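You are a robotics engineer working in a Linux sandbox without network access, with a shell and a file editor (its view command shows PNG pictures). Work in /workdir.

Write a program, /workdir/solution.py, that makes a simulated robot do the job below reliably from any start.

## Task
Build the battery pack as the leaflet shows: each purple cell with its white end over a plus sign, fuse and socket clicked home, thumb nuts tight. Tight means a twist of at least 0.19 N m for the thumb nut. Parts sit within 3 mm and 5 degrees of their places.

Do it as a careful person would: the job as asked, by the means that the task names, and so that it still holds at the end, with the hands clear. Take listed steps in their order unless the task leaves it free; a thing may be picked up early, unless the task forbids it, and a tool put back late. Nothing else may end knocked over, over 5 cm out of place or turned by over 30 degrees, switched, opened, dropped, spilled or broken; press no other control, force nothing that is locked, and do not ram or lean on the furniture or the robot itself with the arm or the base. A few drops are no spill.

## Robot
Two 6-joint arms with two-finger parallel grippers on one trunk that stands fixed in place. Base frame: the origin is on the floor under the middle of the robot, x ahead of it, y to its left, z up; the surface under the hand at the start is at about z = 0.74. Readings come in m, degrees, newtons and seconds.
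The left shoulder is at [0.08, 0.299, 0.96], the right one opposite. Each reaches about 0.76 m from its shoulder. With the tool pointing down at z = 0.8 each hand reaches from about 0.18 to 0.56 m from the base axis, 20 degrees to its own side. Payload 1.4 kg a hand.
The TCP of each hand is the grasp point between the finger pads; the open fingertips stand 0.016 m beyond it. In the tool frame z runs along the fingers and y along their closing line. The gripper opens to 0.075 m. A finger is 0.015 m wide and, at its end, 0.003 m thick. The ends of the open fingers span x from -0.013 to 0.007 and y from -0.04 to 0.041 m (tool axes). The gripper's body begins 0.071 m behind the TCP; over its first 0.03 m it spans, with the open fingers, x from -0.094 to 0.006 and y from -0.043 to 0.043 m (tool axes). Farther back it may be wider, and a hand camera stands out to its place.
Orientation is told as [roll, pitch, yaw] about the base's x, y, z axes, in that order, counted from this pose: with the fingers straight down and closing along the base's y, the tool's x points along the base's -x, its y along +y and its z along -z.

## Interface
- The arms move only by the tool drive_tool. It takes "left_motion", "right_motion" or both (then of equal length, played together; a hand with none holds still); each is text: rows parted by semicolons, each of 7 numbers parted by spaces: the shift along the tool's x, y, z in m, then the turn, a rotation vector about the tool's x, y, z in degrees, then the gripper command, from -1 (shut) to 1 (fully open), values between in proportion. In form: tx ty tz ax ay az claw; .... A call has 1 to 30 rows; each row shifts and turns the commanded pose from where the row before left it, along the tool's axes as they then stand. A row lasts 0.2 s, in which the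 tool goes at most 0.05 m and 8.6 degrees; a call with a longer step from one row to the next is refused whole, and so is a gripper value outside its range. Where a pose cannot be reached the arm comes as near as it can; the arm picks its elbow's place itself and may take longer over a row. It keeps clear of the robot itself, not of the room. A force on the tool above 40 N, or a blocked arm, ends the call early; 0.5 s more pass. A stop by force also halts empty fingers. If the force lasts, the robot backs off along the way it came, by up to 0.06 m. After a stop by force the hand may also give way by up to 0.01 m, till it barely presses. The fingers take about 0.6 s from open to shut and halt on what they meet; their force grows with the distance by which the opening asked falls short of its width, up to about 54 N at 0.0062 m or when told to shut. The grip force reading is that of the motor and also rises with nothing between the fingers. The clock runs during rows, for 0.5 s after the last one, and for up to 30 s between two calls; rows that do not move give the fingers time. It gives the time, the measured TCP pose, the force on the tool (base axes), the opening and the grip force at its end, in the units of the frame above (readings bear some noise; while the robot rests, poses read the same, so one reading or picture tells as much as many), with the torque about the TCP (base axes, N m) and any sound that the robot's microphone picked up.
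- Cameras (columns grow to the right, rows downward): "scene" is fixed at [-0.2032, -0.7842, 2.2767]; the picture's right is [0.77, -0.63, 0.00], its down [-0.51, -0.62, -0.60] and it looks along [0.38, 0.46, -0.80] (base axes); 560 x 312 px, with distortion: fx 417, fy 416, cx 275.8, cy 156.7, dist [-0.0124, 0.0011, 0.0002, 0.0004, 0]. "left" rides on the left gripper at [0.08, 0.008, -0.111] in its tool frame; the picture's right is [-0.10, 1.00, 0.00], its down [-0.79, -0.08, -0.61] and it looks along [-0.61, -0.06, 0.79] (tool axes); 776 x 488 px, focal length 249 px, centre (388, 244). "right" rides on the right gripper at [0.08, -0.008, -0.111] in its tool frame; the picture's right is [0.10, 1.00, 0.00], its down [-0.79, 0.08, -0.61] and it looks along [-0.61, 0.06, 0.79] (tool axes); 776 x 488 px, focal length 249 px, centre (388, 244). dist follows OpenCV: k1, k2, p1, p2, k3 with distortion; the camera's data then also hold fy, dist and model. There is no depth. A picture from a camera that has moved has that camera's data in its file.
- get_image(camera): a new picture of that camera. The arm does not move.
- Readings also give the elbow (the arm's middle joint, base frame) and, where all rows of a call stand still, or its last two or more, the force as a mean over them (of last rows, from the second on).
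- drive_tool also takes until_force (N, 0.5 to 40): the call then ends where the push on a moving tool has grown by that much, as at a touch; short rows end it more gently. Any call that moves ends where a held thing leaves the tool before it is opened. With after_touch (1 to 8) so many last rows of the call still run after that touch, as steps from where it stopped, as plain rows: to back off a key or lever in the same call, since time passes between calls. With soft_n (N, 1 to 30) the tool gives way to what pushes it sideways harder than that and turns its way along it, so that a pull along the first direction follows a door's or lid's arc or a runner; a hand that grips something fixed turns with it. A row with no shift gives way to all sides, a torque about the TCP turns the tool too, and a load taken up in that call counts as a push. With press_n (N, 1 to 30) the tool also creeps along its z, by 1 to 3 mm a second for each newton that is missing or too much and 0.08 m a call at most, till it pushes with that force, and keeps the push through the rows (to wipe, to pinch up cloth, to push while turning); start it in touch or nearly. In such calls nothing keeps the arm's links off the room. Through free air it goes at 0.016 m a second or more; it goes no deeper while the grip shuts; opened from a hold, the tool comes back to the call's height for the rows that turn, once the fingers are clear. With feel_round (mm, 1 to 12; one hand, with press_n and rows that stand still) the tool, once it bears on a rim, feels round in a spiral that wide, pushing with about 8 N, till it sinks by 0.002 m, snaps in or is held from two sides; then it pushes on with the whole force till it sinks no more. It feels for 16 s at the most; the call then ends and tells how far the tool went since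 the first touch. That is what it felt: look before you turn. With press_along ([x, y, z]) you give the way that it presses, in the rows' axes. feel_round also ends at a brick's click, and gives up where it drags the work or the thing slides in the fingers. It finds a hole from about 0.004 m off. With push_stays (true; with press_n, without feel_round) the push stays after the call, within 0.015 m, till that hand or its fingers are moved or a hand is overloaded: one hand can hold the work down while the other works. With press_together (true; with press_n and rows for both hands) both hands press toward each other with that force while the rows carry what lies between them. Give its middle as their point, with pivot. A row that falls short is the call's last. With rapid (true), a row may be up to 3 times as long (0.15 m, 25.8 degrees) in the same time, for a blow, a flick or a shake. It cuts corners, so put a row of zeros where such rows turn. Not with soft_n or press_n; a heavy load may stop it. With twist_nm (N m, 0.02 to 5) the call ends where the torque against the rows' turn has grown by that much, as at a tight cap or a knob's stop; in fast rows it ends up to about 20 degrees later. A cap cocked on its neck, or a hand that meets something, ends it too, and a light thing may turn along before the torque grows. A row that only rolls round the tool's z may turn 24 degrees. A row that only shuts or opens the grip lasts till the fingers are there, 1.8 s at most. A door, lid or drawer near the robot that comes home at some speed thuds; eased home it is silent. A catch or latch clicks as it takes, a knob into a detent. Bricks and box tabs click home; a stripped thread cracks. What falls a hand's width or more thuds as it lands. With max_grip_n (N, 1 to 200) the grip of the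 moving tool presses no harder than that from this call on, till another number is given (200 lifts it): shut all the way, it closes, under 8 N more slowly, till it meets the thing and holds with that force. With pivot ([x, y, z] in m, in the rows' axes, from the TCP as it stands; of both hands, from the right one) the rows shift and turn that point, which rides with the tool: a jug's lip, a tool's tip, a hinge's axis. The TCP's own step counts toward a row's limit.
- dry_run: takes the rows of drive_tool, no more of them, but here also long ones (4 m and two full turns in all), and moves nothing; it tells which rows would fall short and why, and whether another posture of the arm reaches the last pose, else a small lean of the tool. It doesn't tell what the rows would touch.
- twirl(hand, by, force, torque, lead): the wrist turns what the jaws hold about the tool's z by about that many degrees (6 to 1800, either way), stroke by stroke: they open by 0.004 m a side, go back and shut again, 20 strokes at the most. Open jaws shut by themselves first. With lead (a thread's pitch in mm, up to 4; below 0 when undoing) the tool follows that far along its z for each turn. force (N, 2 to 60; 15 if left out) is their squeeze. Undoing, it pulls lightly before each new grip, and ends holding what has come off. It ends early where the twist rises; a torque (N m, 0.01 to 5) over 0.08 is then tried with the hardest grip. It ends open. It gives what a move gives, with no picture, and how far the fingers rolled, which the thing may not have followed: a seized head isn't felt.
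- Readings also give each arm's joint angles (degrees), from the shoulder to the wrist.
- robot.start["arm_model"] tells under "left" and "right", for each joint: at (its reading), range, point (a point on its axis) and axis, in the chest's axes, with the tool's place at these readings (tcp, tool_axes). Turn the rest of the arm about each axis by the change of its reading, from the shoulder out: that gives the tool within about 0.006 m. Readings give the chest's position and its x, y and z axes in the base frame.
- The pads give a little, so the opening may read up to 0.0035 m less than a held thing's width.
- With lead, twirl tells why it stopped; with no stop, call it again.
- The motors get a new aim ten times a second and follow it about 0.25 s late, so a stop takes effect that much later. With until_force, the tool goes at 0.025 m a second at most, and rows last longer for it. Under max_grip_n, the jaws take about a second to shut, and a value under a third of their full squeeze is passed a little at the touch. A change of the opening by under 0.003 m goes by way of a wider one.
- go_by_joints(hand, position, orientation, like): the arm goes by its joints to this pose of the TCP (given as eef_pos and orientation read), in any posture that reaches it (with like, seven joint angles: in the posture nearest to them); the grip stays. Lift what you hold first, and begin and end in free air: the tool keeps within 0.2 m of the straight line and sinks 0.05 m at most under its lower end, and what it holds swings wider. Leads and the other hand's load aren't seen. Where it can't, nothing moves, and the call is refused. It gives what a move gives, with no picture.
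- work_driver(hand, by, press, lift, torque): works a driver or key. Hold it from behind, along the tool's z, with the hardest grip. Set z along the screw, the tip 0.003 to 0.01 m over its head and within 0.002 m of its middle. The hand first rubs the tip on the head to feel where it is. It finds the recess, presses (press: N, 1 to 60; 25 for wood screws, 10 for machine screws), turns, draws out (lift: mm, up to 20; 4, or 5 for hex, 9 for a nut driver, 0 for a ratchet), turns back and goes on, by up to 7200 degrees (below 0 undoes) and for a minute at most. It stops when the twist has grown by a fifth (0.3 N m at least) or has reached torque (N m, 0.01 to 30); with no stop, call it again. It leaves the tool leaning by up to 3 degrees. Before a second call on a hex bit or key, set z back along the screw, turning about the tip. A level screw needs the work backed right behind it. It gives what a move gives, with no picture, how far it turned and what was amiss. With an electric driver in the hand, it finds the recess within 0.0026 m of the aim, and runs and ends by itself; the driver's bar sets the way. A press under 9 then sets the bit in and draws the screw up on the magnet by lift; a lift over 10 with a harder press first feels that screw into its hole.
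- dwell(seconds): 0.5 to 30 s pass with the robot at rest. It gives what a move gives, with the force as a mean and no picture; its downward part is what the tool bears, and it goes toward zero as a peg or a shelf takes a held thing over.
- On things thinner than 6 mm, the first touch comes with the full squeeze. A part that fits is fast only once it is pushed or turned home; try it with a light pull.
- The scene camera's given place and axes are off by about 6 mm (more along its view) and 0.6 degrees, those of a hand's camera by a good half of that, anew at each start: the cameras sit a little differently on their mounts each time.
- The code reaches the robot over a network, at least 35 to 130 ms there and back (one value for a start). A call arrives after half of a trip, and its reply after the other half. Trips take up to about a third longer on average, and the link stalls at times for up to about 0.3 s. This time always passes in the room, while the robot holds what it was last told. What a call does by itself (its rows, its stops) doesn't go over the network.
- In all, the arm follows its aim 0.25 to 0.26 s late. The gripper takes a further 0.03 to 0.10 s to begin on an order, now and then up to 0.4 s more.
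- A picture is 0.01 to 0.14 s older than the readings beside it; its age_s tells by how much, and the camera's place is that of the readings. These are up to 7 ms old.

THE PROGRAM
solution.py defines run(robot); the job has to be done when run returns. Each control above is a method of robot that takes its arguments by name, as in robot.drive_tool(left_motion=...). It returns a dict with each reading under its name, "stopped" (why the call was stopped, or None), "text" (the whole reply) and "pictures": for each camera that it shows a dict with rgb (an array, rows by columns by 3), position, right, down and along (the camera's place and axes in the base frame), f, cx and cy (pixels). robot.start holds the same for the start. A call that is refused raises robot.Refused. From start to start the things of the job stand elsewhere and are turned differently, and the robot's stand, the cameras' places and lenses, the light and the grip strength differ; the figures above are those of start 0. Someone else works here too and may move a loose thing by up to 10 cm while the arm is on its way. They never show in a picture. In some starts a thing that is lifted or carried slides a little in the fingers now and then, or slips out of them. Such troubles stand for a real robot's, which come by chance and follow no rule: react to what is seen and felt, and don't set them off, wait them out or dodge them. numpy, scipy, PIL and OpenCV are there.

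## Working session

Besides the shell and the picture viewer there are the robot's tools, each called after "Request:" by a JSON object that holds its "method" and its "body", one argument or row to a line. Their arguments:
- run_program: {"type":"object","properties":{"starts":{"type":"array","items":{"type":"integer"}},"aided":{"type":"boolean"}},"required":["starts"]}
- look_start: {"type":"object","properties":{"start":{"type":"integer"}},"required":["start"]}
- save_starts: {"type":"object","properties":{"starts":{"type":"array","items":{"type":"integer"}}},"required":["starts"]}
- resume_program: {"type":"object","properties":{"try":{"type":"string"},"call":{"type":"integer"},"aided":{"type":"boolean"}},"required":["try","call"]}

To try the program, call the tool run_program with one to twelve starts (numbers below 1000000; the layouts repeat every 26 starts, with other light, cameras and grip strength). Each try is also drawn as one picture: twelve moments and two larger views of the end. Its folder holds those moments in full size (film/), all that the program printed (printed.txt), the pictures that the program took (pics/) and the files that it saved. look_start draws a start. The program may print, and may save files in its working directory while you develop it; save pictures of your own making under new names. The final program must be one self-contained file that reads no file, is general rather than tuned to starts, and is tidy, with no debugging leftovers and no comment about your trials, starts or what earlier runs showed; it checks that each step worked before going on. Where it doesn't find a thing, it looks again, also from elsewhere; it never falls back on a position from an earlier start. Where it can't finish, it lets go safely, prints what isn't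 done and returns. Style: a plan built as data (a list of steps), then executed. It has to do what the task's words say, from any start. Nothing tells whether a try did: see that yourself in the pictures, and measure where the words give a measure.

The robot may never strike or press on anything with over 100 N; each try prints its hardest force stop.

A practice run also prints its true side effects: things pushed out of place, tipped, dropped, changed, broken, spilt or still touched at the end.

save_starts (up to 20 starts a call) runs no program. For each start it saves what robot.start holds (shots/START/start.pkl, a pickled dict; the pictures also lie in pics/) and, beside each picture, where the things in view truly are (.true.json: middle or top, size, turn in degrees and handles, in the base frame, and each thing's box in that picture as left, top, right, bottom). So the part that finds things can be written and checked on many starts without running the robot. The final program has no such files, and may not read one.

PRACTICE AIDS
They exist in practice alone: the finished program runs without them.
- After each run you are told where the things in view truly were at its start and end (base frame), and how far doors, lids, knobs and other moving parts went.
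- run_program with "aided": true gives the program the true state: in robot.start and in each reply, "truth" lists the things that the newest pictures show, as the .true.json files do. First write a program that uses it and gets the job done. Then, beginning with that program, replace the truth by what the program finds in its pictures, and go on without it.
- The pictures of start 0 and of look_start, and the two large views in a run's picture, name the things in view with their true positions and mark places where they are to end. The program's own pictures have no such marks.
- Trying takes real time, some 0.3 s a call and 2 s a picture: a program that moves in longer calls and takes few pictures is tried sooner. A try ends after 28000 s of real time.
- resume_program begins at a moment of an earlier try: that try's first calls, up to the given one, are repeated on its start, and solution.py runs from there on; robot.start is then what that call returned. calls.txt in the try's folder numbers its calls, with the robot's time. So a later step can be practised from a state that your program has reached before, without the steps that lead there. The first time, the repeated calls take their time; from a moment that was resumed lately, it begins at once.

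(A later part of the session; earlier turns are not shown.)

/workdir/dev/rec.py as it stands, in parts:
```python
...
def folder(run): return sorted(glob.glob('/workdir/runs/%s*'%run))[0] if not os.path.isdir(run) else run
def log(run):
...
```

```bash
cd /workdir/dev/src; cat c_vision.py; cat ../rec.py ../sh.py ../rs.py ../lg.sh ../ed.py
```

```text
from a_geom import *  # dev

# ---------------------------------------------------------------- fitting shapes to pictures

UNSEEN, OTHER, BENCH, PALE, GREY, DARK, BLACK, RED, ORANGE, YELLOW, GREEN, BLUE, PURPLE = range(13)
# What things are made of: a typical colour, and the tints that it shows in pictures, the usual one first.
PAINTS = {
    "background": ((110, 150, 185), (UNSEEN, *range(1, 13))),
    "hand": ((50, 52, 58), (UNSEEN, DARK, BLACK, GREY)),
    "plastic": ((185, 188, 192), (GREY, PALE, DARK)),
    "base": ((150, 152, 155), (GREY, PALE, DARK)),
    "floor": ((120, 122, 126), (GREY, PALE, DARK)),
    "steel": ((215, 215, 220), (GREY, PALE, DARK, BENCH, OTHER)),
    "white": ((225, 226, 228), (GREY, PALE)),
    "hole": ((100, 125, 150), (UNSEEN, *range(1, 13))),
    "ink": ((22, 22, 24), (BLACK, DARK)),
    "slate": ((62, 65, 72), (DARK, BLACK, GREY)),
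    "red": ((200, 50, 45), (RED,)),
    "blue": ((40, 75, 170), (BLUE,)),
    "purple": ((135, 70, 190), (PURPLE,)),
    "orange": ((220, 100, 30), (ORANGE, RED)),
    "yellow": ((205, 175, 25), (YELLOW,)),
    "brass": ((150, 115, 25), (YELLOW, ORANGE, BLACK, OTHER)),
    "bore": ((50, 30, 5), (UNSEEN, *range(1, 13))),
    "green": ((50, 115, 65), (GREEN,))}
PAINT_COLOURS = np.array([colour for colour, _ in PAINTS.values()], float)
PAINT_TINTS = np.array([np.isin(np.arange(13), tints) for _, tints in PAINTS.values()])
USUAL_TINTS = np.array([tints[0] for _, tints in PAINTS.values()])


@functools.lru_cache(maxsize=64)
def paint_numbers(shape):
    return np.array([list(PAINTS).index(name) for name in shape.paints])


class View:
    """A picture, with the camera's pose and the shapes of the hand that hide part of it."""

    def __init__(self, picture, camera):
        self.rgb = cv2.GaussianBlur(np.ascontiguousarray(picture["rgb"]), (0, 0), 0.6)
        self.focal = picture["f"]
        self.centre = np.array([picture["cx"], picture["cy"]]) - 0.5
        self.camera = camera
        self.riders, self.sighting, self.balance = [], None, np.ones(3, np.float32)

    def pixels(self, local):
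        return local[..., :2] / np.maximum(local[..., 2:], 1e-6) * self.focal + self.centre

    def project(self, points):
        return self.pixels(apply(inv(self.camera), points))

    def rays(self, pixels):
        flat = (np.asarray(pixels) - self.centre) / self.focal
        return np.concatenate([flat, np.ones_like(flat[..., :1])], -1)

    def on_level(self, pixels, height):
        """Where the pixels' rays meet the level plane at that height."""
        rays = self.rays(pixels) @ self.camera[:3, :3].T
        return self.camera[:3, 3] + rays * (height - self.camera[2, 3]) / np.minimum(rays[..., 2:], -1e-6)

    def inside(self, pixels, margin=3):
        return ((pixels > margin) & (pixels < np.array(self.rgb.shape[1::-1]) - 1 - margin)).all(-1)

    def sample(self, pixels):
        if not pixels.size:
            return np.zeros((*pixels.shape[:-1], 3))
        pixels = pixels.astype(np.float32)
        return cv2.remap(self.rgb, pixels[..., 0], pixels[..., 1], cv2.INTER_LINEAR,
                         borderMode=cv2.BORDER_REPLICATE).astype(np.float32)

    def tints(self):
        """The kind of colour at each pixel."""
        hue, saturation, value = cv2.split(cv2.cvtColor(self.rgb * self.balance / 185, cv2.COLOR_RGB2HSV))
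        bluish = (hue > 192) & (hue < 232)
        vivid = (saturation > 0.42) & (value > 0.22)
        rules = {RED: vivid & ((hue < 11) | (hue > 335)),
                 ORANGE: vivid & (hue < 31),
                 YELLOW: vivid & (hue < 64),
                 GREEN: (saturation > 0.25) & (value > 0.2) & (hue > 108) & (hue < 175),
                 PURPLE: (saturation > 0.25) & (value > 0.22) & (hue > 245) & (hue < 310),
                 BLUE: vivid & (hue > 200) & (hue < 245) & (saturation > 0.63),
                 BLACK: value < 0.2,
                 BENCH: bluish & (saturation > 0.27) & (value > 0.5),
                 DARK: (value < 0.55) & (saturation < 0.36),
                 PALE: bluish & (saturation > 0.15),
                 GREY: saturation < 0.2}
        tints = np.select(list(rules.values()), list(rules), OTHER).astype(np.uint8)
        rows, columns = tints.shape
        coarse = np.mgrid[2:rows:4, 2:columns:4][::-1].transpose(1, 2, 0)
        hand = (self.trace([], self.rays(coarse.reshape(-1, 2)))[1] >= 0).reshape(coarse.shape[:2])
        hand = cv2.dilate(hand.astype(np.uint8), np.ones((3, 3), np.uint8))
        tints[cv2.resize(hand, (columns, rows), interpolation=cv2.INTER_NEAREST) > 0] = UNSEEN
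        return tints

    def tints_at(self, points):
        local = apply(inv(self.camera), points)
        pixels = self.pixels(local)
        seen = (local[..., 2] > 20) & self.inside(pixels, 0)
        column, row = np.moveaxis(np.rint(pixels * seen[..., None]).astype(int), -1, 0)
        return np.where(seen, self.tints[row, column], UNSEEN)

    def trace(self, bodies, rays):
        """Depth, body number, paint and expected colour for rays in the camera's frame."""
        depth, which = np.full(len(rays), np.inf), np.full(len(rays), -1)
        paint, light = np.zeros(len(rays), int), np.ones(len(rays))
        bodies = list(bodies) + [(shape, self.camera @ at) for shape, at in self.riders]
        for number, (shape, at) in enumerate(bodies):
            eye = inv(at) @ self.camera
            turned = rays @ eye[:3, :3].T
            near = np.flatnonzero(shape.may_meet(eye[:3, 3], turned))
            if len(near):
                reach, solid, normal = shape.cast(eye[:3, 3], turned[near])
                first = reach < depth[near]
                hit = near[first]
                depth[hit], which[hit] = reach[first], number
                paint[hit] = paint_numbers(shape)[solid[first]]
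                light[hit] = 0.7 + 0.3 * normal[first] @ at[2, :3]
        return depth, which, paint, PAINT_COLOURS[paint] * light[:, None]


def colour_balance(views):
    """Gains that give the bench its usual colour in the pictures of one camera."""
    colours = []
    for view in views:
        pixels = view.project(view.camera[:3, 3] * [1, 1, 0] + grid(range(-60, 121, 10), range(-150, 151, 10), 0))
        colours.append(view.sample(pixels[None, view.inside(pixels)])[0])
    colours = np.vstack(colours).astype(np.float32)
    hue, saturation, value = cv2.cvtColor(colours[None], cv2.COLOR_RGB2HSV)[0].T
    bench = (hue > 185) & (hue < 235) & (saturation > 0.22) & (saturation < 0.62) & (value > 80)
    bench &= saturation >= np.percentile(saturation[bench], 30)
    return (PAINT_COLOURS[0] / np.median(colours[bench], 0)).astype(np.float32)


class Edges:
    """The edges of one body that a view should show, and what lies on either side of each.

    Of a body in the hand's shade, any face may be the darker one."""

    SIDES = np.array([1, -1])[:, None, None]

    def __init__(self, view, shape, at, others=(), most=700, margin=3.0, shaded=False):
        self.view, self.shaded = view, shaded
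        seen = inv(view.camera) @ at
        points, tangents = shape.outline(inv(seen)[:3, 3])
        local = apply(seen, points)
        keep = np.flatnonzero((local[:, 2] > 25) & view.inside(view.pixels(local)))
        runs = np.abs(tangents[keep]).argmax(1)
        rare_first = np.random.default_rng(0).random(len(keep)) * np.bincount(runs, minlength=3)[runs]
        keep = keep[np.argsort(rare_first)[:4 * most]]
        bodies = [(shape, at)] + list(others)
        depth = view.trace(bodies, local[keep] / local[keep, 2:])[0]
        keep = keep[depth > local[keep, 2] - 0.08]
        pixels = view.pixels(local[keep])
        run = view.pixels(local[keep] + 0.1 * tangents[keep] @ seen[:3, :3].T) - pixels
        normals = unit(run[:, ::-1] * [1, -1])
        probes = (pixels + self.SIDES * normals).reshape(-1, 2)
        depth, which, paint, colour = (a.reshape(2, len(keep), *a.shape[1:])
                                       for a in view.trace(bodies, view.rays(probes)))
        colour = np.where(paint[..., None] == 0, view.sample(pixels + margin * self.SIDES * normals),
                          colour / view.balance)
        step = colour[0] - colour[1]
        covered = ((which > 0) & (depth < local[keep, 2] - 1.5)).any(0)
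        plain = (np.linalg.norm(step, axis=1) > 40) | (which < 0).any(0)
        good = np.flatnonzero(plain & ~covered & (which == 0).any(0))[:most]
        self.index, self.paint = keep[good], paint[:, good]
        self.points, self.normals, self.step = points[self.index], normals[good], step[good]
        self.found, self.weight = pixels[good], np.zeros(len(good))

    def tints_agree(self, at, moves):
        """For each move in the picture, side and edge: whether the tint there is what it should be."""
        allowed = PAINT_TINTS[self.paint]
        allowed[..., [OTHER, DARK, BLACK]] |= self.shaded
        for side in (0, 1):
            bare = np.flatnonzero(self.paint[side] == 0)
            allowed[side, bare, USUAL_TINTS[self.paint[1 - side, bare]]] = False
        probes = self.view.project(apply(at, self.points)) + np.where(
            self.paint == 0, 2.6, 1.6 + 0.7 * self.shaded)[..., None] * self.SIDES * self.normals
        column, row = np.moveaxis(np.rint(probes).astype(int) + np.array(moves, int)[:, None, None], -1, 0)
        rows, columns = self.view.tints.shape
        tints = self.view.tints[row.clip(0, rows - 1), column.clip(0, columns - 1)]
        return allowed[[[0], [1]], np.arange(len(self.points)), tints]

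    def slid(self, at, mm):
        """The pose, moved across the view by `mm` at most, at which the tints agree best."""
        if len(self.points) < 8:
            return at
        middle = apply(at, self.points.mean(0))
        scale = apply(inv(self.view.camera), middle)[2] / self.view.focal
        stride = max(1, int(mm / scale / 6))
        moves = grid(*[np.arange(-7, 8) * stride] * 2)
        moves = moves[np.hypot(*moves.T) * scale < mm]
        score = self.tints_agree(at, moves).mean((1, 2)) - 0.003 * np.hypot(*moves.T) * scale
        return shift(*self.view.camera[:3, :2] @ moves[score.argmax()] * scale) @ at

    def search(self, at, reach):
        """Finds each edge within `reach` pixels of where the pose puts it."""
        pixels = self.view.project(apply(at, self.points))
        offsets = np.arange(-reach - 1, reach + 1.1, 0.5)
        profile = self.view.sample(pixels[:, None] + offsets[:, None] * self.normals[:, None])
        change = profile[:, 2:] - profile[:, :-2]
        slope = (change * unit(self.step)[:, None]).sum(2)
        if self.shaded:
            slope = np.where((self.paint[0] == self.paint[1])[:, None], np.abs(slope), slope)
        slope *= np.clip(slope / (np.linalg.norm(change, axis=2) + 1e-6) / 0.7, 0, 1)
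        before, here, after = slope[:, :-2], slope[:, 1:-1], slope[:, 2:]
        offsets = offsets[2:-2]
        full = 0.3 * np.maximum(np.linalg.norm(self.step, axis=1, keepdims=True), 30)
        strength = np.minimum(here / full, 1) * ((here > before) & (here >= after) & (here > 4))
        peak = (strength * np.exp(-0.7 * (offsets / reach) ** 2)).argmax(1)
        pick = np.arange(len(peak)), peak
        bend = np.minimum(before[pick] - 2 * here[pick] + after[pick], -1e-6)
        fine = np.clip(0.25 * (before[pick] - after[pick]) / bend, -0.3, 0.3)
        self.found = pixels + (offsets[peak] + fine)[:, None] * self.normals
        self.weight = np.clip((strength[pick] - 0.15) / 0.5, 0, 1)

    def misses(self, at):
        return ((self.view.project(apply(at, self.points)) - self.found) * self.normals).sum(1)

    def equations(self, at, scale):
        """Robust normal equations for a nudge of the body's pose."""
        world = apply(at, self.points)
        local = apply(inv(self.view.camera), world)
        slant = (self.normals * local[:, :2]).sum(1) / local[:, 2]
        rate = (np.c_[self.normals, -slant] * self.view.focal / local[:, 2:]) @ self.view.camera[:3, :3].T
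        jacobian = np.c_[rate, np.cross(world - at[:3, 3], rate)]
        miss = self.misses(at)
        weight = self.weight / (1 + (miss / scale) ** 2) ** 2
        return (jacobian.T * weight) @ jacobian, -(jacobian.T * weight) @ miss

    def support(self, at):
        return (self.weight / (1 + (self.misses(at) / 0.9) ** 4)).sum()


def stiffness(mm, degrees, axes=np.eye(3)):
    """The information matrix of a pose that is known to so many mm and degrees along the axes."""
    spread = np.r_[np.ones(3) * mm, np.radians(np.ones(3) * degrees)]
    frame = np.kron(np.eye(2), axes)
    return frame @ np.diag(spread ** -2.0) @ frame.T


class Fit:
    """The pose of a shape that best matches the edges in the views, starting from a guess.

    Where there are several views, each may see the shape a little off, as its camera is.
    With `slide`, the colours first place it in each view, within so many mm."""

    def __init__(self, views, shape, guess, prior, others=(), reaches=(6, 3, 1.5), most=700, slide=0, shaded=False):
        own = [Edges(view, shape, guess, others, 120).slid(guess, slide) if slide else guess for view in views]
        at = own[0] if len(views) == 1 else guess
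        firm = stiffness(1.4, 0.3) if len(views) > 1 else stiffness(0.003, 0.001)
        for stage, reach in enumerate(reaches):
            if stage == 0 or np.abs(difference(at, traced) * [1, 1, 1, 40, 40, 40]).max() > 1:
                traced = at
                self.edges = [Edges(view, shape, seen, others, most, reach + 1, shaded)
                              for view, seen in zip(views, own)]
            for _ in range(2):
                for edges, seen in zip(self.edges, own):
                    edges.search(seen, reach)
                for scale in (0.8 * reach, 0.5 * reach):
                    terms = [edges.equations(seen, scale) for edges, seen in zip(self.edges, own)]
                    normals, pulls = np.array([t[0] for t in terms]), np.array([t[1] for t in terms])[..., None]
                    gaps = difference(np.array(own), at)[..., None]
                    apart = np.linalg.norm(gaps[:, :3], axis=1, keepdims=True)
                    tie = firm / (1 + (apart / max(3, np.median(apart))) ** 2)
                    gains = np.linalg.inv(normals + tie)
                    self.information = (tie @ gains @ normals).sum(0)
                    pull = (tie @ gains @ (pulls + normals @ gaps)).sum(0)[:, 0] + prior @ difference(guess, at)
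                    step = np.linalg.solve(self.information + prior, pull)
                    steps = gains @ (pulls + tie @ (step[:, None] - gaps))
                    at, own = nudged(at, step), [nudged(seen, delta[:, 0]) for seen, delta in zip(own, steps)]
        self.pose, self.own = at, own
        self.count = sum(len(edges.points) for edges in self.edges)
        self.support = sum(edges.support(seen) for edges, seen in zip(self.edges, own))
        self.share = self.support / max(self.count, 1)

    def agreement(self):
        """The share of the edges that have the right tints on both sides."""
        return sum(edges.tints_agree(seen, [(0, 0)]).all(1).sum()
                   for edges, seen in zip(self.edges, self.own)) / max(self.count, 1)


class Overhead:
    """The views merged into maps of a patch of the bench, as if seen from straight above."""

    def __init__(self, views, low, high, step=2.0):
        self.views, self.low, self.step = views, np.array(low[:2], float), step
        self.x, self.y = (np.arange(a, b, step, dtype=np.float32) for a, b in zip(low[:2], high))
        self.layers = {}

    def layer(self, view, height):
        """The view's tint at each cell of the level plane at that height."""
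        seen = inv(view.camera) @ shift(*self.low, height)
        plane = seen[:3, [1, 0, 3]] * [self.step, self.step, 1]
        lens = np.array([[view.focal, 0, view.centre[0]], [0, view.focal, view.centre[1]], [0, 0, 1]])
        return cv2.warpPerspective(view.tints, lens @ plane, (len(self.y), len(self.x)),
                                   flags=cv2.WARP_INVERSE_MAP | cv2.INTER_NEAREST)

    def weights(self):
        """For each view, how much it counts at each cell: the more, the steeper it looks down on it."""
        cameras = np.array([view.camera[:3, 3] for view in self.views], np.float32)
        return [np.rint(255 * (z * z / ((self.x[:, None] - x) ** 2 + (self.y - y) ** 2 + z * z)) ** 3).astype(np.uint8)
                for x, y, z in cameras]

    def share(self, tints, height):
        """At each cell, the share of the views that show one of the tints."""
        if height not in self.layers:
            votes = np.zeros((13, len(self.x) * len(self.y)), np.uint16)
            for view, weight in zip(self.views, self.weights):
                near = np.flatnonzero(weight > 1)
                votes[self.layer(view, height).ravel()[near], near] += weight.ravel()[near]
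            votes[UNSEEN] = 0
            self.layers[height] = (votes * (np.float32(255) / (votes.sum(0, np.float32) + 1))).astype(np.uint8)
        return self.layers[height][list(tints)].sum(0, np.float32).reshape(len(self.x), -1) / 255

    def cells(self, points):
        index = np.rint((points[..., :2] - self.low) / self.step).astype(int)
        return np.clip(index[..., 0], 0, len(self.x) - 1), np.clip(index[..., 1], 0, len(self.y) - 1)

    def search(self, pattern, yaws, count, apart):
        """The best matches of a pattern, as (score, level pose on the bench), `apart` mm from each other.

        A pattern lists (weight, tints, height, points); its first entry tells where to try it."""
        maps = [self.share(tints, height) for _, tints, height, _ in pattern]
        anchor = pattern[0][3].mean(0)
        near = cv2.blur(maps[0], (5, 5))[::2, ::2]
        spots = np.argwhere(near > 0.25 * min(near.max(), 0.8) + 0.01) * 2
        if not len(spots):
            return []
        border = int(260 / self.step)
        width = len(self.y) + 2 * border
        maps = [np.pad(shares, border).ravel() for shares in maps]
        scores = np.zeros((len(yaws), len(spots)), np.float32)
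        for k, axes in enumerate(turn(Z, yaws)[:, :2, :2]):
            for shares, (weight, _, _, points) in zip(maps, pattern):
                offsets = np.rint((points - anchor) @ axes.T / self.step).astype(int) + border
                scores[k] += weight * shares[(offsets @ [width, 1])[:, None] + spots @ [width, 1]].mean(0)
        scores /= sum(max(entry[0], 0) for entry in pattern)
        spots = spots * self.step + self.low
        best, matches = scores.max(0), []
        while len(matches) < count and best.max() > 0:
            i = best.argmax()
            matches.append((best[i], shift(*spots[i]) @ turn(Z, yaws[scores[:, i].argmax()]) @ shift(*-anchor)))
            best[np.linalg.norm(spots - spots[i], axis=1) < apart] = 0
        return matches
import pickle,numpy as np,cv2,glob,os,time
class Recorder:
    """logs calls and replies (pictures by number) so that a run can be replayed offline"""
    def __init__(s,robot,n0=0):
        s._r=robot;s.start=robot.start;s.Refused=robot.Refused;s.f=open('rec.pkl','wb');s.n=n0;s._dump('start',{},robot.start);s.truth=robot.start.get('truth')
    def _dump(s,name,kw,r):
        r=dict(r)
        if r.get('pictures'): r['pictures']={k:{**p,'rgb':s.n if name!='start' else cv2.imencode('.png',p['rgb'])[1]} for k,p in r['pictures'].items()}
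        pickle.dump((name,kw,r),s.f);s.f.flush()
    def __getattr__(s,name):
        def call(**kw):
            r=getattr(s._r,name)(**kw);s.n+=1;s._dump(name,kw,r);s.last=r
            if r.get('truth'): s.truth=r['truth']
            return r
        return call
def folder(run): return sorted(glob.glob('/workdir/runs/%s*'%run))[0] if not os.path.isdir(run) else run
def log(run):
    L=[];f=open(folder(run)+'/rec.pkl','rb')
    try:
        while 1: L.append(pickle.load(f))
    except (EOFError,pickle.UnpicklingError): pass
    F=sorted(glob.glob(folder(run)+'/pics/*.png'),key=lambda f:int(os.path.basename(f).split('_')[0]));G=[l for l in L if l[0]=='get_image']
    F=[f for f in F if not os.path.basename(f).startswith('000_')];F=F[len(F)-len(G):] if len(F)>len(G) else F
    for l,f in zip(G,F): l[2]['pictures'][l[1]['camera']]['rgb']=f
    for k,p in L[0][2].get('pictures',{}).items():
        if isinstance(p['rgb'],int): p['rgb']=folder(run)+'/pics/000_%s.png'%k
    return L
def fill(run,r):
    r=dict(r)
    if r.get('pictures'): r['pictures']={k:{**p,'rgb':np.ascontiguousarray(cv2.imread(p['rgb'])[...,::-1]) if isinstance(p['rgb'],str) else cv2.imdecode(p['rgb'],1)} for k,p in r['pictures'].items()}
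    return r
class End(BaseException): pass
class Replay:
    class Refused(Exception): pass
    def __init__(s,run,stop=None): s.run=run;s.L=log(run);s.start=fill(run,s.L[0][2]);s.n=0;s.stop=stop
    def __getattr__(s,name):
        def call(**kw):
            k=s.n+1
            if name=='get_image':
                while k<len(s.L) and s.L[k][0]!=name: k+=1
            elif k<len(s.L) and s.L[k][0]=='get_image': return s.last
            if k>=len(s.L) or (s.stop and k>s.stop): raise End()
            s.n=k;r=fill(s.run,s.L[k][2])
            if name!='get_image': s.last=r
            return r
        return call
"""python sh.py RUN cols size n|a-b ...: sheet of the debug tiles of these calls"""
import sys,glob,cv2,numpy as np
from rec import folder
cols,size=int(sys.argv[2]),int(sys.argv[3]);F=[]
for a in sys.argv[4:]:
    run=sys.argv[1]
    if ':' in a: run,a=a.split(':');run=sys.argv[1].split('_')[0]+'_start'+run
    lo,hi=(a.split('-')*2)[:2] if '-' in a else (a,a)
    F+=[f for f in sorted(glob.glob(folder(run)+'/dbg/*.jpg')) if int(lo)<=int(f.split('/')[-1][:4])<=int(hi)]
ims=[cv2.resize(cv2.imread(f),(size,size),interpolation=cv2.INTER_AREA) for f in F]
while len(ims)%cols: ims.append(ims[0]*0)
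cv2.imwrite('/workdir/v/a.png',np.vstack([np.hstack(ims[i:i+cols]) for i in range(0,len(ims),cols)]))
"""python rs.py RUN [label]: registers the checkpoints of a run for resuming"""
import sys,json,os,glob
from rec import folder
f='/workdir/dev/resume.json';R=json.load(open(f)) if os.path.exists(f) else {};d=folder(sys.argv[1]);T={int(l.split()[0]):float(l.split()[1]) for l in open(d+'/calls.txt') if l[0].isdigit()}
for p in sorted(glob.glob(d+'/ck_*.pkl'),key=lambda p:int(p.split('ck_')[1].split('_')[0])):
    n=int(p.split('ck_')[1].split('_')[0])
    if n in T and (len(sys.argv)<3 or any(a in p for a in sys.argv[2:])): R.pop(p,0);R[p]=T[n];print(os.path.basename(p)[3:-4],end=' ')
json.dump(R,open(f,'w'))
#!/bin/bash
# lg.sh RUN [from] [to] [level]: compact log; level 0 = steps, 1 = + two-space lines, 2 = all
f=$(ls -d /workdir/runs/$1*| head -1)/log.txt
awk -v a=${2:-0} -v b=${3:-99999} -v l=${4:-1} '{n=$1+0; if ($1 !~ /^[0-9]+$/) {print; next} if (n<a||n>b) next; s=substr($0,length($1)+2); if (l<2 && s ~ /^    / && s !~ /TEXT/) next; if (l<1 && s ~ /^  /) next; print}' $f | sed -E 's/array//g; s/ +/ /g; s/\. / /g; s/\.\]/]/g; s/\[ /[/g; s/-0 /0 /g; s/TEXT (stopped[^|]*)\| \[.stopped[^]]*\]/\1/; s/; the commanded pose[^|]*//; s/stopped in row ([0-9]+) \((.)[a-z]* hand\)/stop r\1\2/; s/the force on the tool changed by as much as was asked/touch/' | cut -c1-${W:-190}
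def sub(f,a,b,n=1):
    f=f if '.' in f else __import__('glob').glob('/workdir/dev/src/%s_*.py'%f)[0]
    s=open(f).read();assert s.count(a)>=1,(f,a);open(f,'w').write(s.replace(a,b) if n==0 else s.replace(a,b,n))
def between(f,a,b,new):
    f=f if '.' in f else __import__('glob').glob('/workdir/dev/src/%s_*.py'%f)[0]
    s=open(f).read();i=s.index(a);j=s.index(b,i) if b else len(s);open(f,'w').write(s[:i]+new+s[j:])
```

```bash
cd /workdir/dev/src; cat i_survey.py; cat ../s2.py; cat ../wrap.py; ls /workdir/runs | tail -20
```

```text
from h_find import *  # dev

# ---------------------------------------------------------------- looking round

# Rows of places for the first look round: x, and how far the hand tips forward.
NEAR_ROWS = ((250, -8), (370, 0))
FAR_ROWS = ((470, 15), (520, 30))
WORK_DEPTH = 300.0
SWEEP_YS = {"left": (410, 200, 0), "right": (-500, -290, -90)}
INVENTORY = ({MAT: 1, TRAY: 1}, {BAR: 1, LID: 1},
             {RED_PLATE: 1, BLUE_PLATE: 1, CELL: 8, FUSE: 1, NUT: 4, SOCKET: 1, BOARD: 1})
JOINT_WEIGHTS = np.array([2, 1.5, 1, 1, 1, 0.7])


def spot_housing(views, hint=None):
    """The view that shows the housing best, and the fit to it."""
    matches = [(*match, view) for view in views for match in
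               Overhead([view], (300, -420), (720, 320)).search(HOUSING_PATTERN, np.arange(-20, 21, 2), 1, 0)]
    matches = [match[1:] for match in sorted(matches, key=lambda match: -match[0])[:3]]
    matches += [] if hint is None else [(hint, view) for view in best_views(views, hint[:3, 3], 2)]
    fits = [(view, fit_housing(view, at, 0.75)) for at, view in matches]
    note("   spot", [(round(f.share, 2), f.count, f.pose[:3, 3].round()) for v, f in fits])  # dev
    fits = [(view, fit) for view, fit in fits if fit.share > 0.5 and fit.support > 150]
    return max(fits, key=lambda pair: pair[1].share * pair[1].support, default=None)


class Lookout:
    """Moves the arms about with empty hands, and keeps the scene true to what their cameras show."""

    def __init__(self, robot):
        self.arms = [Arm(robot, side) for side in ("left", "right")]
        self.scene, self.housing, self.working, self.area, self.farthest = Scene(), None, None, None, np.inf

    def go(self, arm, joints, opening=FULL_GAP, points=None, skip=()):
        """Takes an arm to a joint pose, once the other arm is out of its way. The points are those that need room."""
        if self.working not in (None, arm):
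            self.park()
        self.working = arm
        points = hand_points(opening) if points is None else points
        if arm.astray:
            arm.get_bearings()
        if opening > arm.opening + 5 and self.scene.clearance(arm.tool, points, skip)[0] < 8:
            arm.follow(self.scene.raised(arm, arm.goal, arm.tool[2, 3] + 40))
        arm.opening = opening
        if not arm.follow(self.scene.way(arm, joints, points, skip), 36):
            raise Trouble("the %s arm was stopped on its way: %s" % (arm.side, arm.stopped))

    def park(self):
        arm = self.working
        if arm:
            self.go(arm, arm.joints_for(tool_pose((230, 470 * arm.sign, 230), 40 * arm.sign)))
            self.working = None

    def sweep(self, arm, rows, aside=0.0, ys=None):
        """Pictures from rows of places high above the bench; each is drawn back till it is in reach."""
        views = []
        for k, y in enumerate(np.add(ys or SWEEP_YS[arm.side], aside)):
            for x, forward in rows[::(-1) ** k]:
                yaw = 0.4 * heading((x, y) - arm.model.foot[:2])
                tools = np.array([tool_pose((min(x, self.farthest) - back, y, 190), yaw, forward)
                                  for back in range(0, 200, 10)])
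                joints = arm.joints_for(tools)
                easy = (arm.model.slack(joints) > 6) & (self.scene.clearance(tools, hand_points(FULL_GAP)) > 0)
                if easy.any():
                    self.go(arm, joints[easy.argmax()], (75, 50, 25, 8)[len(views) % 4], hand_points(FULL_GAP))
                    views.append(arm.look())
        return views

    def first_look(self, arm):
        """An arm's first pictures, and how well they tell its camera's seat."""
        views = self.sweep(arm, NEAR_ROWS)
        arm.balance, information = colour_balance(views), measure_mount(arm, views)
        for view in views:
            arm.situate(view)
        glimpse = Scene()
        glimpse.chart(views, 0)
        self.farthest = glimpse.corner[0] + WORK_DEPTH
        return views + self.sweep(arm, FAR_ROWS), information

    def first_sightings(self, views):
        """Each arm's best sight of the housing. One that has none looks again, where the other has seen it."""
        sightings = {arm: spot_housing([view for view in views if view.arm is arm]) for arm in self.arms}
        for aside, arm in itertools.product((0, -70, 70), self.arms[::-1]):
            if not sightings[arm]:
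                hint = next((sighting[1].pose for sighting in sightings.values() if sighting), None)
                if hint is None:
                    more = self.sweep(arm, FAR_ROWS, aside or 35)
                else:
                    x, y = hint[:2, 3]
                    more = self.sweep(arm, ((x - 70, 0), (x - 15, 10)), aside, (y + 70 * arm.sign, y))
                sightings[arm] = spot_housing(more, hint)
                views += more
        if not all(sightings.values()):
            raise Trouble("the housing was not found")
        return list(sightings.values())

    def circle_housing(self, arm, seen):
        """Pictures of the housing from postures as unlike as can be, to each other and to those seen from."""
        options = np.vstack([self.scene.viewpoints(arm, apply(self.housing.pose, (0, y, 15)),
                                                   [(40, 0, 70), (45, 0, 130), (50, 0, 200)])[0] for y in (-90, 0, 90)])
        chosen, views = [], []
        for _ in range(9):
            apart = np.linalg.norm((options[:, None] - (seen + chosen)) * JOINT_WEIGHTS, axis=2).min(1)
            chosen.append(options[apart.argmax()])
        while chosen:
            self.go(arm, chosen.pop(np.abs(chosen - arm.joints).sum(1).argmin()))
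            views.append(arm.look())
        return views

    def survey(self):
        """Calibrates the arms and finds all things. Gives the side of the plus sign in each of the cells' places."""
        views, mounts = zip(*map(self.first_look, self.arms))
        views = sum(views, [])
        sightings = self.first_sightings(views)
        first = sightings[0][1].pose
        calibration = Calibration(self.arms, dict(zip(self.arms, mounts)),
                                  shift(*first[:2, 3], JIG_LIFT) @ turn(Z, heading(first[:3, 0])))
        for view, fit in sightings:
            calibration.add(view, fit)
        calibration.take(views)
        self.housing = Thing(CASE, calibration.housing)
        self.scene.things.append(self.housing)
        self.scene.chart(views, TALLEST_PART)
        self.area = (self.scene.corner[0] - 40, WHOLE_BENCH[0][1]), (self.housing.place[0] + 190, self.scene.corner[1] + 40)
        for arm in self.arms[::-1]:
            views += self.circle_housing(arm, [view.joints for view in views if view.arm is arm])
        calibration.take(views)
        self.housing.pose = calibration.housing
        log("H", self.housing.place, heading(self.housing.pose[:3, 0]), [(len(calibration.sightings[a]), np.sqrt((calibration.misses(a) ** 2).mean()).round(2), round(a.sharpness, 2)) for a in self.arms])  # dev
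        overhead = Overhead(views, *self.area)
        for wanted in INVENTORY * 2:
            find(self.scene, overhead, wanted)
        self.scene.things += [Thing(RACK, thing.pose) for thing in self.scene.things
                              if thing.kind in (RED_PLATE, BLUE_PLATE) and thing.place[2] > 18]
        self.scene.chart(views, 0)
        log("found", len(self.scene.things), " ".join("%s%.2f" % (t.kind.name[:3], t.score) for t in self.scene.things))  # dev
        self.views = views  # dev
        dark = overhead.share((BLACK, DARK), 12)
        marks = apply(self.housing.pose, grid((22, 26, -22, -26), CELL_YS, 0)).reshape(2, 2, -1, 3)
        log("marks", dark[overhead.cells(marks)].mean(1).round(2).tolist())  # dev
        return np.where(np.subtract(*dark[overhead.cells(marks)].mean(1)) > 0, 1, -1)
from wrap import *
from k_handle import *
import traceback
def begin(robot,cls):
    """fresh start, or the state of the checkpoint named in resume.json"""
    n=0;path=None
    if robot.start['clock']>1:
        R=json.load(open('/workdir/dev/resume.json'));path=min(list(R)[::-1],key=lambda f:round(abs(R[f]-robot.start["clock"]),1));n=int(path.split('ck_')[1].split('_')[0])
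    robot=Recorder(robot,n);install(robot)
    if not path: w=cls(robot);w.survey();w.done={};return w
    w=load_state(path,robot);w.__class__=cls
    for a in w.arms: a.robot=robot;a.read(robot.start)
    return w
def run(robot):
    w=begin(robot,Handler)
    try:
      for seat in SEATS[:14]+SEATS[14:15]:
        seat.housing=w.housing
        if seat.name in w.done: continue
        checkpoint(w,seat.name)
        th=min([t for t in w.scene.things if t.kind is seat.kind and t not in w.done.values()],key=lambda t:np.linalg.norm(t.place-seat.place))
        for k in range(5):
            try:
                if th.score<.75 or th.kind in(SOCKET,FUSE,BOARD): w.inspect(th)
                m=plan_move(w.scene,w.arms,th,seat);w.take(m)
                if m.spare is not None: w.set_down(m.spare);th.score=.8;continue
                w.insert(seat);w.check_seat(m.arm,seat,th);break
            except Trouble as e:
                log('TROUBLE',e)
                if w.load: raise
        w.done[seat.name]=th
    except Exception: log(traceback.format_exc());print(traceback.format_exc()[-300:])
    checkpoint(w,'end')
"""dev wrapper: recording, checkpoints, overlays"""
import os;os.environ.setdefault('OMP_NUM_THREADS','1');os.environ.setdefault('OPENBLAS_NUM_THREADS','1')
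import sys; sys.path[:0]=['/workdir/dev/src','/workdir/dev']
import pickle,time,glob,json,io
import numpy as np,cv2
cv2.setNumThreads(1)
import a_geom,e_parts,c_vision
from a_geom import *
from rec import Recorder,folder
np.set_printoptions(suppress=True,precision=1,linewidth=200,legacy='1.25')
KINDS={k.name:k for k in vars(e_parts).values() if isinstance(k,e_parts.Kind)}
class P(pickle.Pickler):
    def persistent_id(s,o):
        if isinstance(o,e_parts.Kind): return o.name
        if type(o).__name__ in('Recorder','Replay'): return 'robot'
        if isinstance(o,c_vision.View): return 'none'
class U(pickle.Unpickler):
    def persistent_load(s,i): return s.robot if i=='robot' else None if i=='none' else KINDS[i]
def load_state(path,robot=None):
    u=U(open(path,'rb'));u.robot=robot;w=u.load()
    import b_arm
    for a in w.arms:
        m=a.model;m.low,m.high=b_arm.JOINT_LOW.copy(),b_arm.JOINT_HIGH.copy();(m.low if a.side=='left' else m.high)[0]=-a.sign*b_arm.INWARD_SWING
        for k,v in dict(astray=False,clicks=0).items(): a.__dict__.setdefault(k,v)
    return w
def states(run): return sorted(glob.glob(folder(run)+'/ck_*.pkl'),key=lambda f:int(f.split('ck_')[1].split('_')[0]))
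def crop(v,c,half,size=300):
    e=v.camera[:3,3];z=unit(c-e);x=unit(np.cross(z,v.camera[:3,1]));y=np.cross(z,x);d=np.linalg.norm(c-e)
    g=(np.arange(size)+.5)/size*2-1
    px=v.project(c+half*g[None,:,None]*x+half*g[:,None,None]*y).astype('f')
    def proj(Q):
        Q=Q-e;Q=Q*d/(Q@z)[...,None];return np.stack([(Q@x/half+1)*size/2-.5,(Q@y/half+1)*size/2-.5],-1)
    return np.ascontiguousarray(cv2.remap(v.rgb,px[...,0],px[...,1],cv2.INTER_CUBIC)),proj
def install(robot,verbose=False):
    t0=time.time();os.makedirs('dbg',exist_ok=True);out=open('log.txt','w');count=[0]
    def fmt(a): return ' '.join('%.2f'%x if isinstance(x,(float,np.floating)) else str(x) for x in a)
    def log(*a): out.write('%d %s\n'%(robot.n,fmt(a)));out.flush()
    def show(label,view,centre,half,fits):
        im,proj=crop(view,np.array(centre,float),half,400)
        for k,(e,at) in enumerate(fits):
            if len(e.points):
                for p,w,d in zip(proj(apply(at,e.points)),e.weight,e.misses(at)):
                    if np.abs(p).max()<1000: cv2.circle(im,tuple((p*16).astype(int)),10,((0,255,0),(0,255,255))[k%2] if w>.3 and abs(d)<.7 else (255,0,255),-1,cv2.LINE_AA,4)
        cv2.putText(im,'%d %s'%(robot.n,label),(3,14),0,.5,(255,255,0),1,cv2.LINE_AA);count[0]+=1
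        cv2.imwrite('dbg/%04d_%03d.jpg'%(robot.n,count[0]),im[...,::-1],[1,92])
    def checkpoint(state,label):
        P(open('ck_%d_%s.pkl'%(robot.n,label.replace(' ','')),'wb')).dump(state);log('=====',label,'t',int(time.time()-t0),'cpu',int(time.process_time()))
    a_geom.HOOKS.update(log=log,show=show,checkpoint=checkpoint)
    if verbose: a_geom.HOOKS['note']=log
021_start7
022_start7
023_start7
024_start7
025_start7
026_start7
027_start7
028_start7
029_start3
029_start5
029_start6
029_start7
029_start8
029_start9
030_start3
030_start5
030_start6
030_start7
030_start8
030_start9
```

View /workdir/v/a.png

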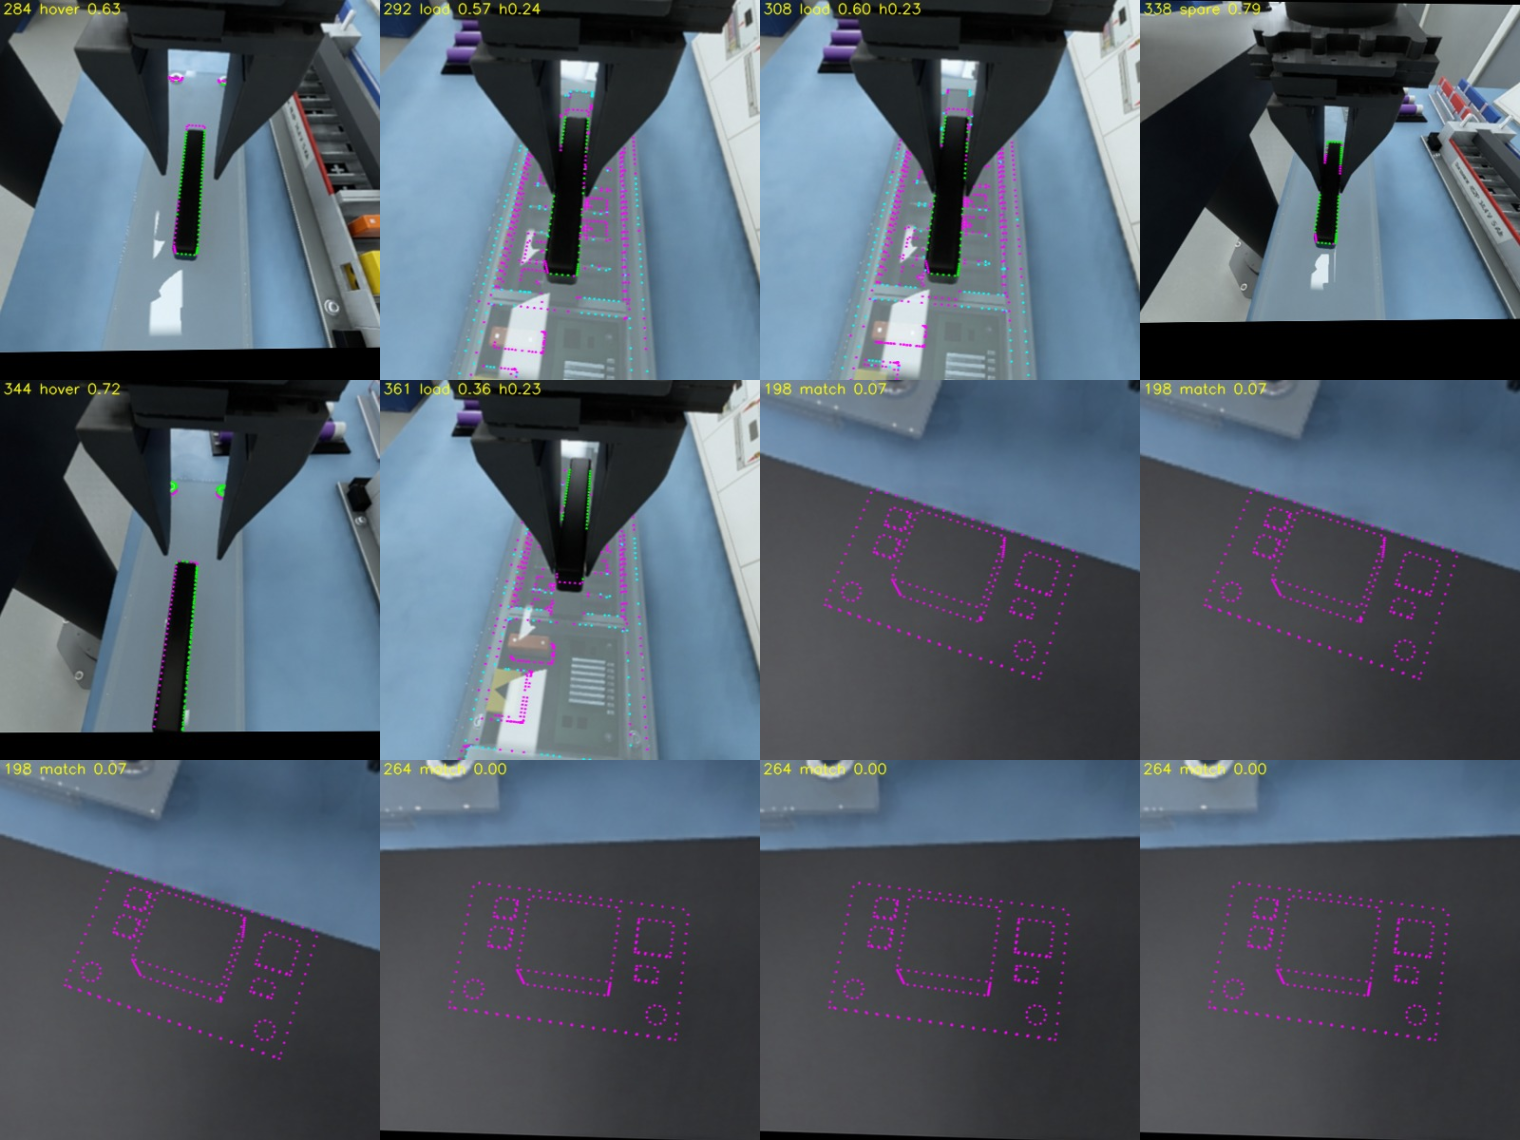

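```bash
cd /workdir/dev; W=170 ./lg.sh 030_start8 280 420 2 | head -90
```

```text
280 housing 0.67 700 1 err [-0.2 -1.2 0.8 0.2 -0.2 -0.1]
280 seat 0.76 0.67 miss 0.84 1.98 [-0.1 0.2 0.7 -0.3 -3.4 -0.3]
280 truth (([487., -277., 32]), -90.0, 0) seat [487.1 -282.1 31.5]
280 ===== lid t 759 cpu 176
280 plan first 0.01 last 0.01 direct 0.01
280 move lid [328 -227 19] right w 16.50 open 30.50 skew 0.00 cost 0.00 joints [23 24 114 43 -2 -60] direct
281 TEXT None | ['stops so far: 1, the hardest at 50 N']
282 TEXT None | ['stops so far: 1, the hardest at 50 N']
283 TEXT None | ['stops so far: 1, the hardest at 50 N']
284 hover 0.63 0.62 121 [1.1 3.5 1.2 0 0 0.4]
285 TEXT None | ['stops so far: 1, the hardest at 50 N']
286 TEXT None | ['stops so far: 1, the hardest at 50 N']
286 settle 0.53 0.70
287 TEXT None | ['stops so far: 1, the hardest at 50 N']
287 down [0.1 0.2 0.7 0.1 0.1 -0.3] [-0.4 -0.7 0.2]
288 TEXT None | ['stops so far: 1, the hardest at 50 N']
288 gap 15.60 of 16.50
289 TEXT None | ['stops so far: 1, the hardest at 50 N']
289 ways [0.0]
290 TEXT None | ['stops so far: 1, the hardest at 50 N']
291 TEXT None | ['stops so far: 1, the hardest at 50 N']
292 housing 0.24 494 5 err [0 0 0 0 0 -0]
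292 held [0.57, 0.54, 0.64] 0 74 [0.1 -0.1 -2 0 0.4 -0.1] [-0.9 0 -0.4 0 0.1 -0.1] gap 15.60
292 line-up 3.43 0.32 release [0 0 0 0 0 -0] 24.50
293 TEXT None | ['stops so far: 1, the hardest at 50 N']
294 TEXT None | ['stops so far: 1, the hardest at 50 N']
294 settle 1.72 0.58
295 housing 0.25 491 5 err [0 0 0 0 0 0]
295 held [0.57, 0.39, 0.59] 0 66 [1 -0.1 -1.7 0 0.3 0.1] [0 0 0 0 0 0.1] gap 15.60
295 line-up 1.53 0.65 release [0 0 0 0 0 -0] 24.50
296 TEXT None | ['stops so far: 1, the hardest at 50 N']
296 down 14.69 [0.2 0.2 4.2 0.1 0 0.2] [3.4 2.6 11.7]
297 TEXT None | ['stops so far: 1, the hardest at 50 N']
298 TEXT None | ['stops so far: 1, the hardest at 50 N']
299 TEXT None | ['stops so far: 1, the hardest at 50 N']
299 wiggle 0.33 [2.9 -0.1 10.3]
300 TEXT None | ['stops so far: 1, the hardest at 50 N']
300 down 7.47 [-0.8 -1.2 10.2 -0.1 -0.1 -0.2] [0.7 2.6 20.3]
301 TEXT None | ['stops so far: 1, the hardest at 50 N']
302 TEXT None | ['stops so far: 1, the hardest at 50 N']
303 TEXT None | ['stops so far: 1, the hardest at 50 N']
303 wiggle 1.52 [-0.2 0.6 6.9]
304 TEXT None | ['stops so far: 1, the hardest at 50 N']
304 down 6.83 [0.9 -2.1 10.6 -0.3 -0.3 -0.7] [2.2 2 21.6]
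305 TEXT None | ['stops so far: 1, the hardest at 50 N']
305 ways [4.0]
306 TEXT None | ['stops so far: 1, the hardest at 50 N']
307 TEXT None | ['stops so far: 1, the hardest at 50 N']
308 housing 0.23 497 5 err [0 0 0 0 0 -0]
308 held [0.6, 0.56, 0.63] 0 67 [1.2 -0.1 -1.7 0.2 0.2 -0.3] [0.1 0 0 0.1 0 -0.3] gap 15.60
308 line-up 2.04 1.29 release [0 0 0 0 0 -0] 24.50
309 TEXT None | ['stops so far: 1, the hardest at 50 N']
309 down 10.99 [-1 -2.1 7.2 -0.3 0 -0.4] [-0.5 0.2 14.4]
310 TEXT None | ['stops so far: 1, the hardest at 50 N']
311 TEXT None | ['stops so far: 1, the hardest at 50 N']
312 TEXT None | ['stops so far: 1, the hardest at 50 N']
312 wiggle 0.91 [-1 -1.1 6.6]
313 TEXT None | ['stops so far: 1, the hardest at 50 N']
313 down 7.07 [-1.4 -1.9 10.3 -0.4 0.4 -0.4] [1.6 1.7 21.1]
314 TEXT None | ['stops so far: 1, the hardest at 50 N']
315 TEXT None | ['stops so far: 1, the hardest at 50 N']
316 TEXT None | ['stops so far: 1, the hardest at 50 N']
316 wiggle 1.94 [-0.9 -0.7 7 ]
317 TEXT None | ['stops so far: 1, the hardest at 50 N']
317 down 6.66 [0.6 -1.3 11 -0.6 -0.4 0 ] [1.4 2 20.1]
318 TEXT None | ['stops so far: 1, the hardest at 50 N']
318 ways [8.0]
319 TEXT None | ['stops so far: 1, the hardest at 50 N']
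320 TEXT None | ['stops so far: 1, the hardest at 50 N']
321 housing 0.18 480 5 err [0 0 0 0 0 -0]
321 held [0.45, 0.39, 0.47, 0.45, 0.47, 0.4, 0.3] 0 71 [1 -0.1 -1.4 0.2 0.3 0 ] [0.1 0 0.1 0 0 0 ] gap 15.60
321 line-up 0.76 1.97 release [0 0 0 0 0 -0] 24.50
322 TEXT None | ['stops so far: 1, the hardest at 50 N']
322 down 10.97 [-1.3 -2.1 7.4 -0.5 -0.1 0.1] [3.5 2 16.9]
323 TEXT None | ['stops so far: 1, the hardest at 50 N']
324 TEXT None | ['stops so far: 1, the hardest at 50 N']
325 TEXT None | ['stops so far: 1, the hardest at 50 N']
325 wiggle 0.81 [0.1 -1 5.8]
326 TEXT None | ['stops so far: 1, the hardest at 50 N']
326 down 7.20 [-1.7 -1.5 10.5 -0.5 0 -0.1] [2.6 1.5 20.2]
327 TEXT None | ['stops so far: 1, the hardest at 50 N']
328 TEXT None | ['stops so far: 1, the hardest at 50 N']
329 TEXT None | ['stops so far: 1, the hardest at 50 N']
329 wiggle 1.21 [-1.1 -0.6 7.4]
330 TEXT None | ['stops so far: 1, the hardest at 50 N']
330 down 6.85 [0 -2.2 10.6 -0.6 -0.3 -0.1] [2.5 1.5 21.5]
331 TEXT None | ['stops so far: 1, the hardest at 50 N']
331 TROUBLE the lid does not go in
332 TEXT None | ['stops so far: 1, the hardest at 50 N']
333 TEXT None | ['stops so far: 1, the hardest at 50 N']
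```

```bash
cd /workdir/dev; cat > z1.py <<'E'
from wrap import *
from rec import log as L_
import sys
ims=[]
for run,n,box in (('030_start8',284,None),('030_start8',292,None),('030_start7',None,None),('030_start9',None,None)):
    L=L_(run)
    if n is None:
        n=[int(l.split()[0]) for l in open(folder(run)+'/log.txt') if '===== lid' in l][0]
        n=[k for k in range(n,len(L)) if L[k][0]=='get_image']
        n=n[-1] if 0 else [int(l.split()[0]) for l in open(folder(run)+'/log.txt') if 'line-up' in l and int(l.split()[0])>n[0]][0]
    p=list(L[n][2]['pictures'].values())[0];im=cv2.imread(p['rgb']);print(run,n)
    ims.append(cv2.resize(im[:,208:568],None,fx=2,fy=2,interpolation=cv2.INTER_CUBIC))
cv2.imwrite('/workdir/v/a.png',np.hstack(ims[1:])[:, :])
E
python z1.py; for s in 7 8 9; do python me2.py 030_start$s lid; done; cat me2.py
```

```text
030_start8 284
030_start8 292
030_start7 325
030_start9 276
/030_start7 offset [8.  7.8 0. ]
   325 lid r el 59 sc 0.54 now [ 0.5 -0.1 -1. ] fit [ 0.4 -1.5  0.4] taken [ 0.5  3.1 -0.3] z 71.0 tilt 0
   330 lid r el 59 sc 0.43 now [ 1.1  0.2 -1.3] fit [ 0.8 -0.9  0.4] taken [ 1.1  3.4 -0.6] z 72.0 tilt 1
   337 lid r el 59 sc 0.38 now [ 0.4  0.8 -1.1] fit [ 0.2 -0.1 -0.3] taken [ 0.4  4.4 -0.2] z 51.0 tilt 1
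/030_start8 offset [-1.1  4.8  0. ]
   292 lid r el 58 sc 0.57 now [0.1 3.2 2.2] fit [0.7 1.6 3.4] taken [0.1 2.3 1.8] z 69.0 tilt 0
   295 lid r el 58 sc 0.57 now [0.4 2.7 1.6] fit [1.  1.4 3. ] taken [0.4 1.8 1.1] z 70.0 tilt 1
   308 lid r el 58 sc 0.60 now [0.2 4.1 1.8] fit [1.  2.6 3.5] taken [0.1 3.4 1.4] z 70.0 tilt 1
   321 lid r el 58 sc 0.45 now [-0.2  4.7  2.3] fit [0.6 3.4 3.2] taken [-0.3  4.   1.9] z 68.0 tilt 0
   361 lid r el 48 sc 0.36 now [-0.2  2.8  0.2] fit [0.5 3.7 1. ] taken [-0.2  2.8  0.2] z 73.0 tilt 0
   364 lid r el 46 sc 0.33 now [-1.  1.  0.] fit [ 0.4 -1.8  1.4] taken [-1.  1.  0.] z 71.0 tilt 1
   371 lid r el 46 sc 0.14 now [-0.4  1.4 -0.3] fit [ 0.6 -2.2  0.6] taken [-0.4  1.4 -0.3] z 51.0 tilt 0
/030_start9 offset [ 8.9 12.8  0. ]
   276 lid r el 53 sc 0.31 now [ 3.7 -0.5  1.5] fit [ 3.4 -1.8  2.8] taken [ 3.7 -0.5  1.5] z 67.0 tilt 0
   281 lid r el 53 sc 0.30 now [2.6 0.8 0.5] fit [ 2.3 -0.1  1.7] taken [2.6 0.8 0.5] z 71.0 tilt 0
   284 lid r el 53 sc 0.29 now [2.4 0.5 0.4] fit [ 2.2 -0.7  1.8] taken [2.4 0.5 0.4] z 49.0 tilt 0
"""python me2.py RUN names: each in-hand measure: error of now / fit / taken against truth; frame offset from the seated parts"""
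from wrap import *
from l_job import *
import rec,re
for d in sorted(glob.glob('/workdir/runs/%s*'%sys.argv[1])):
    if not os.path.exists(d+'/meas.pkl'): continue
    O=[[float(x) for x in re.findall(r'-?\d+\.?\d*',l.split('truth')[1])] for l in open(d+'/log.txt') if ' truth (' in l]
    O=np.array([np.array(o[:3])-o[-3:] for o in O]);O=O[np.abs(O).max(1)<18];off=np.median(O,0)*[1,1,0] if len(O) else np.zeros(3)
    f=open(d+'/meas.pkl','rb');print(d[-11:],'offset',off)
    try:
      while 1:
        m=pickle.load(f)
        if m['truth'] is None or not any(k in m['name'] for k in sys.argv[2:]): continue
        t=apply(inv(m['H']),m['truth'][0]-off);T=m['tool'];cam=apply(T,(80,0,-111));el=np.degrees(np.arcsin(unit(cam-m['now'][:3,3])[2]))
        print('  ',m['n'],m['name'][:7],m['side'][0],'el %d'%el,'sc %.2f'%m['score'],'now',m['now'][:3,3]-t,'fit',m['fit'][:3,3]-t,'taken',m['taken'][:3,3]-t,'z',t[2].round(1),'tilt',m['truth'][2])
    except EOFError: pass
```

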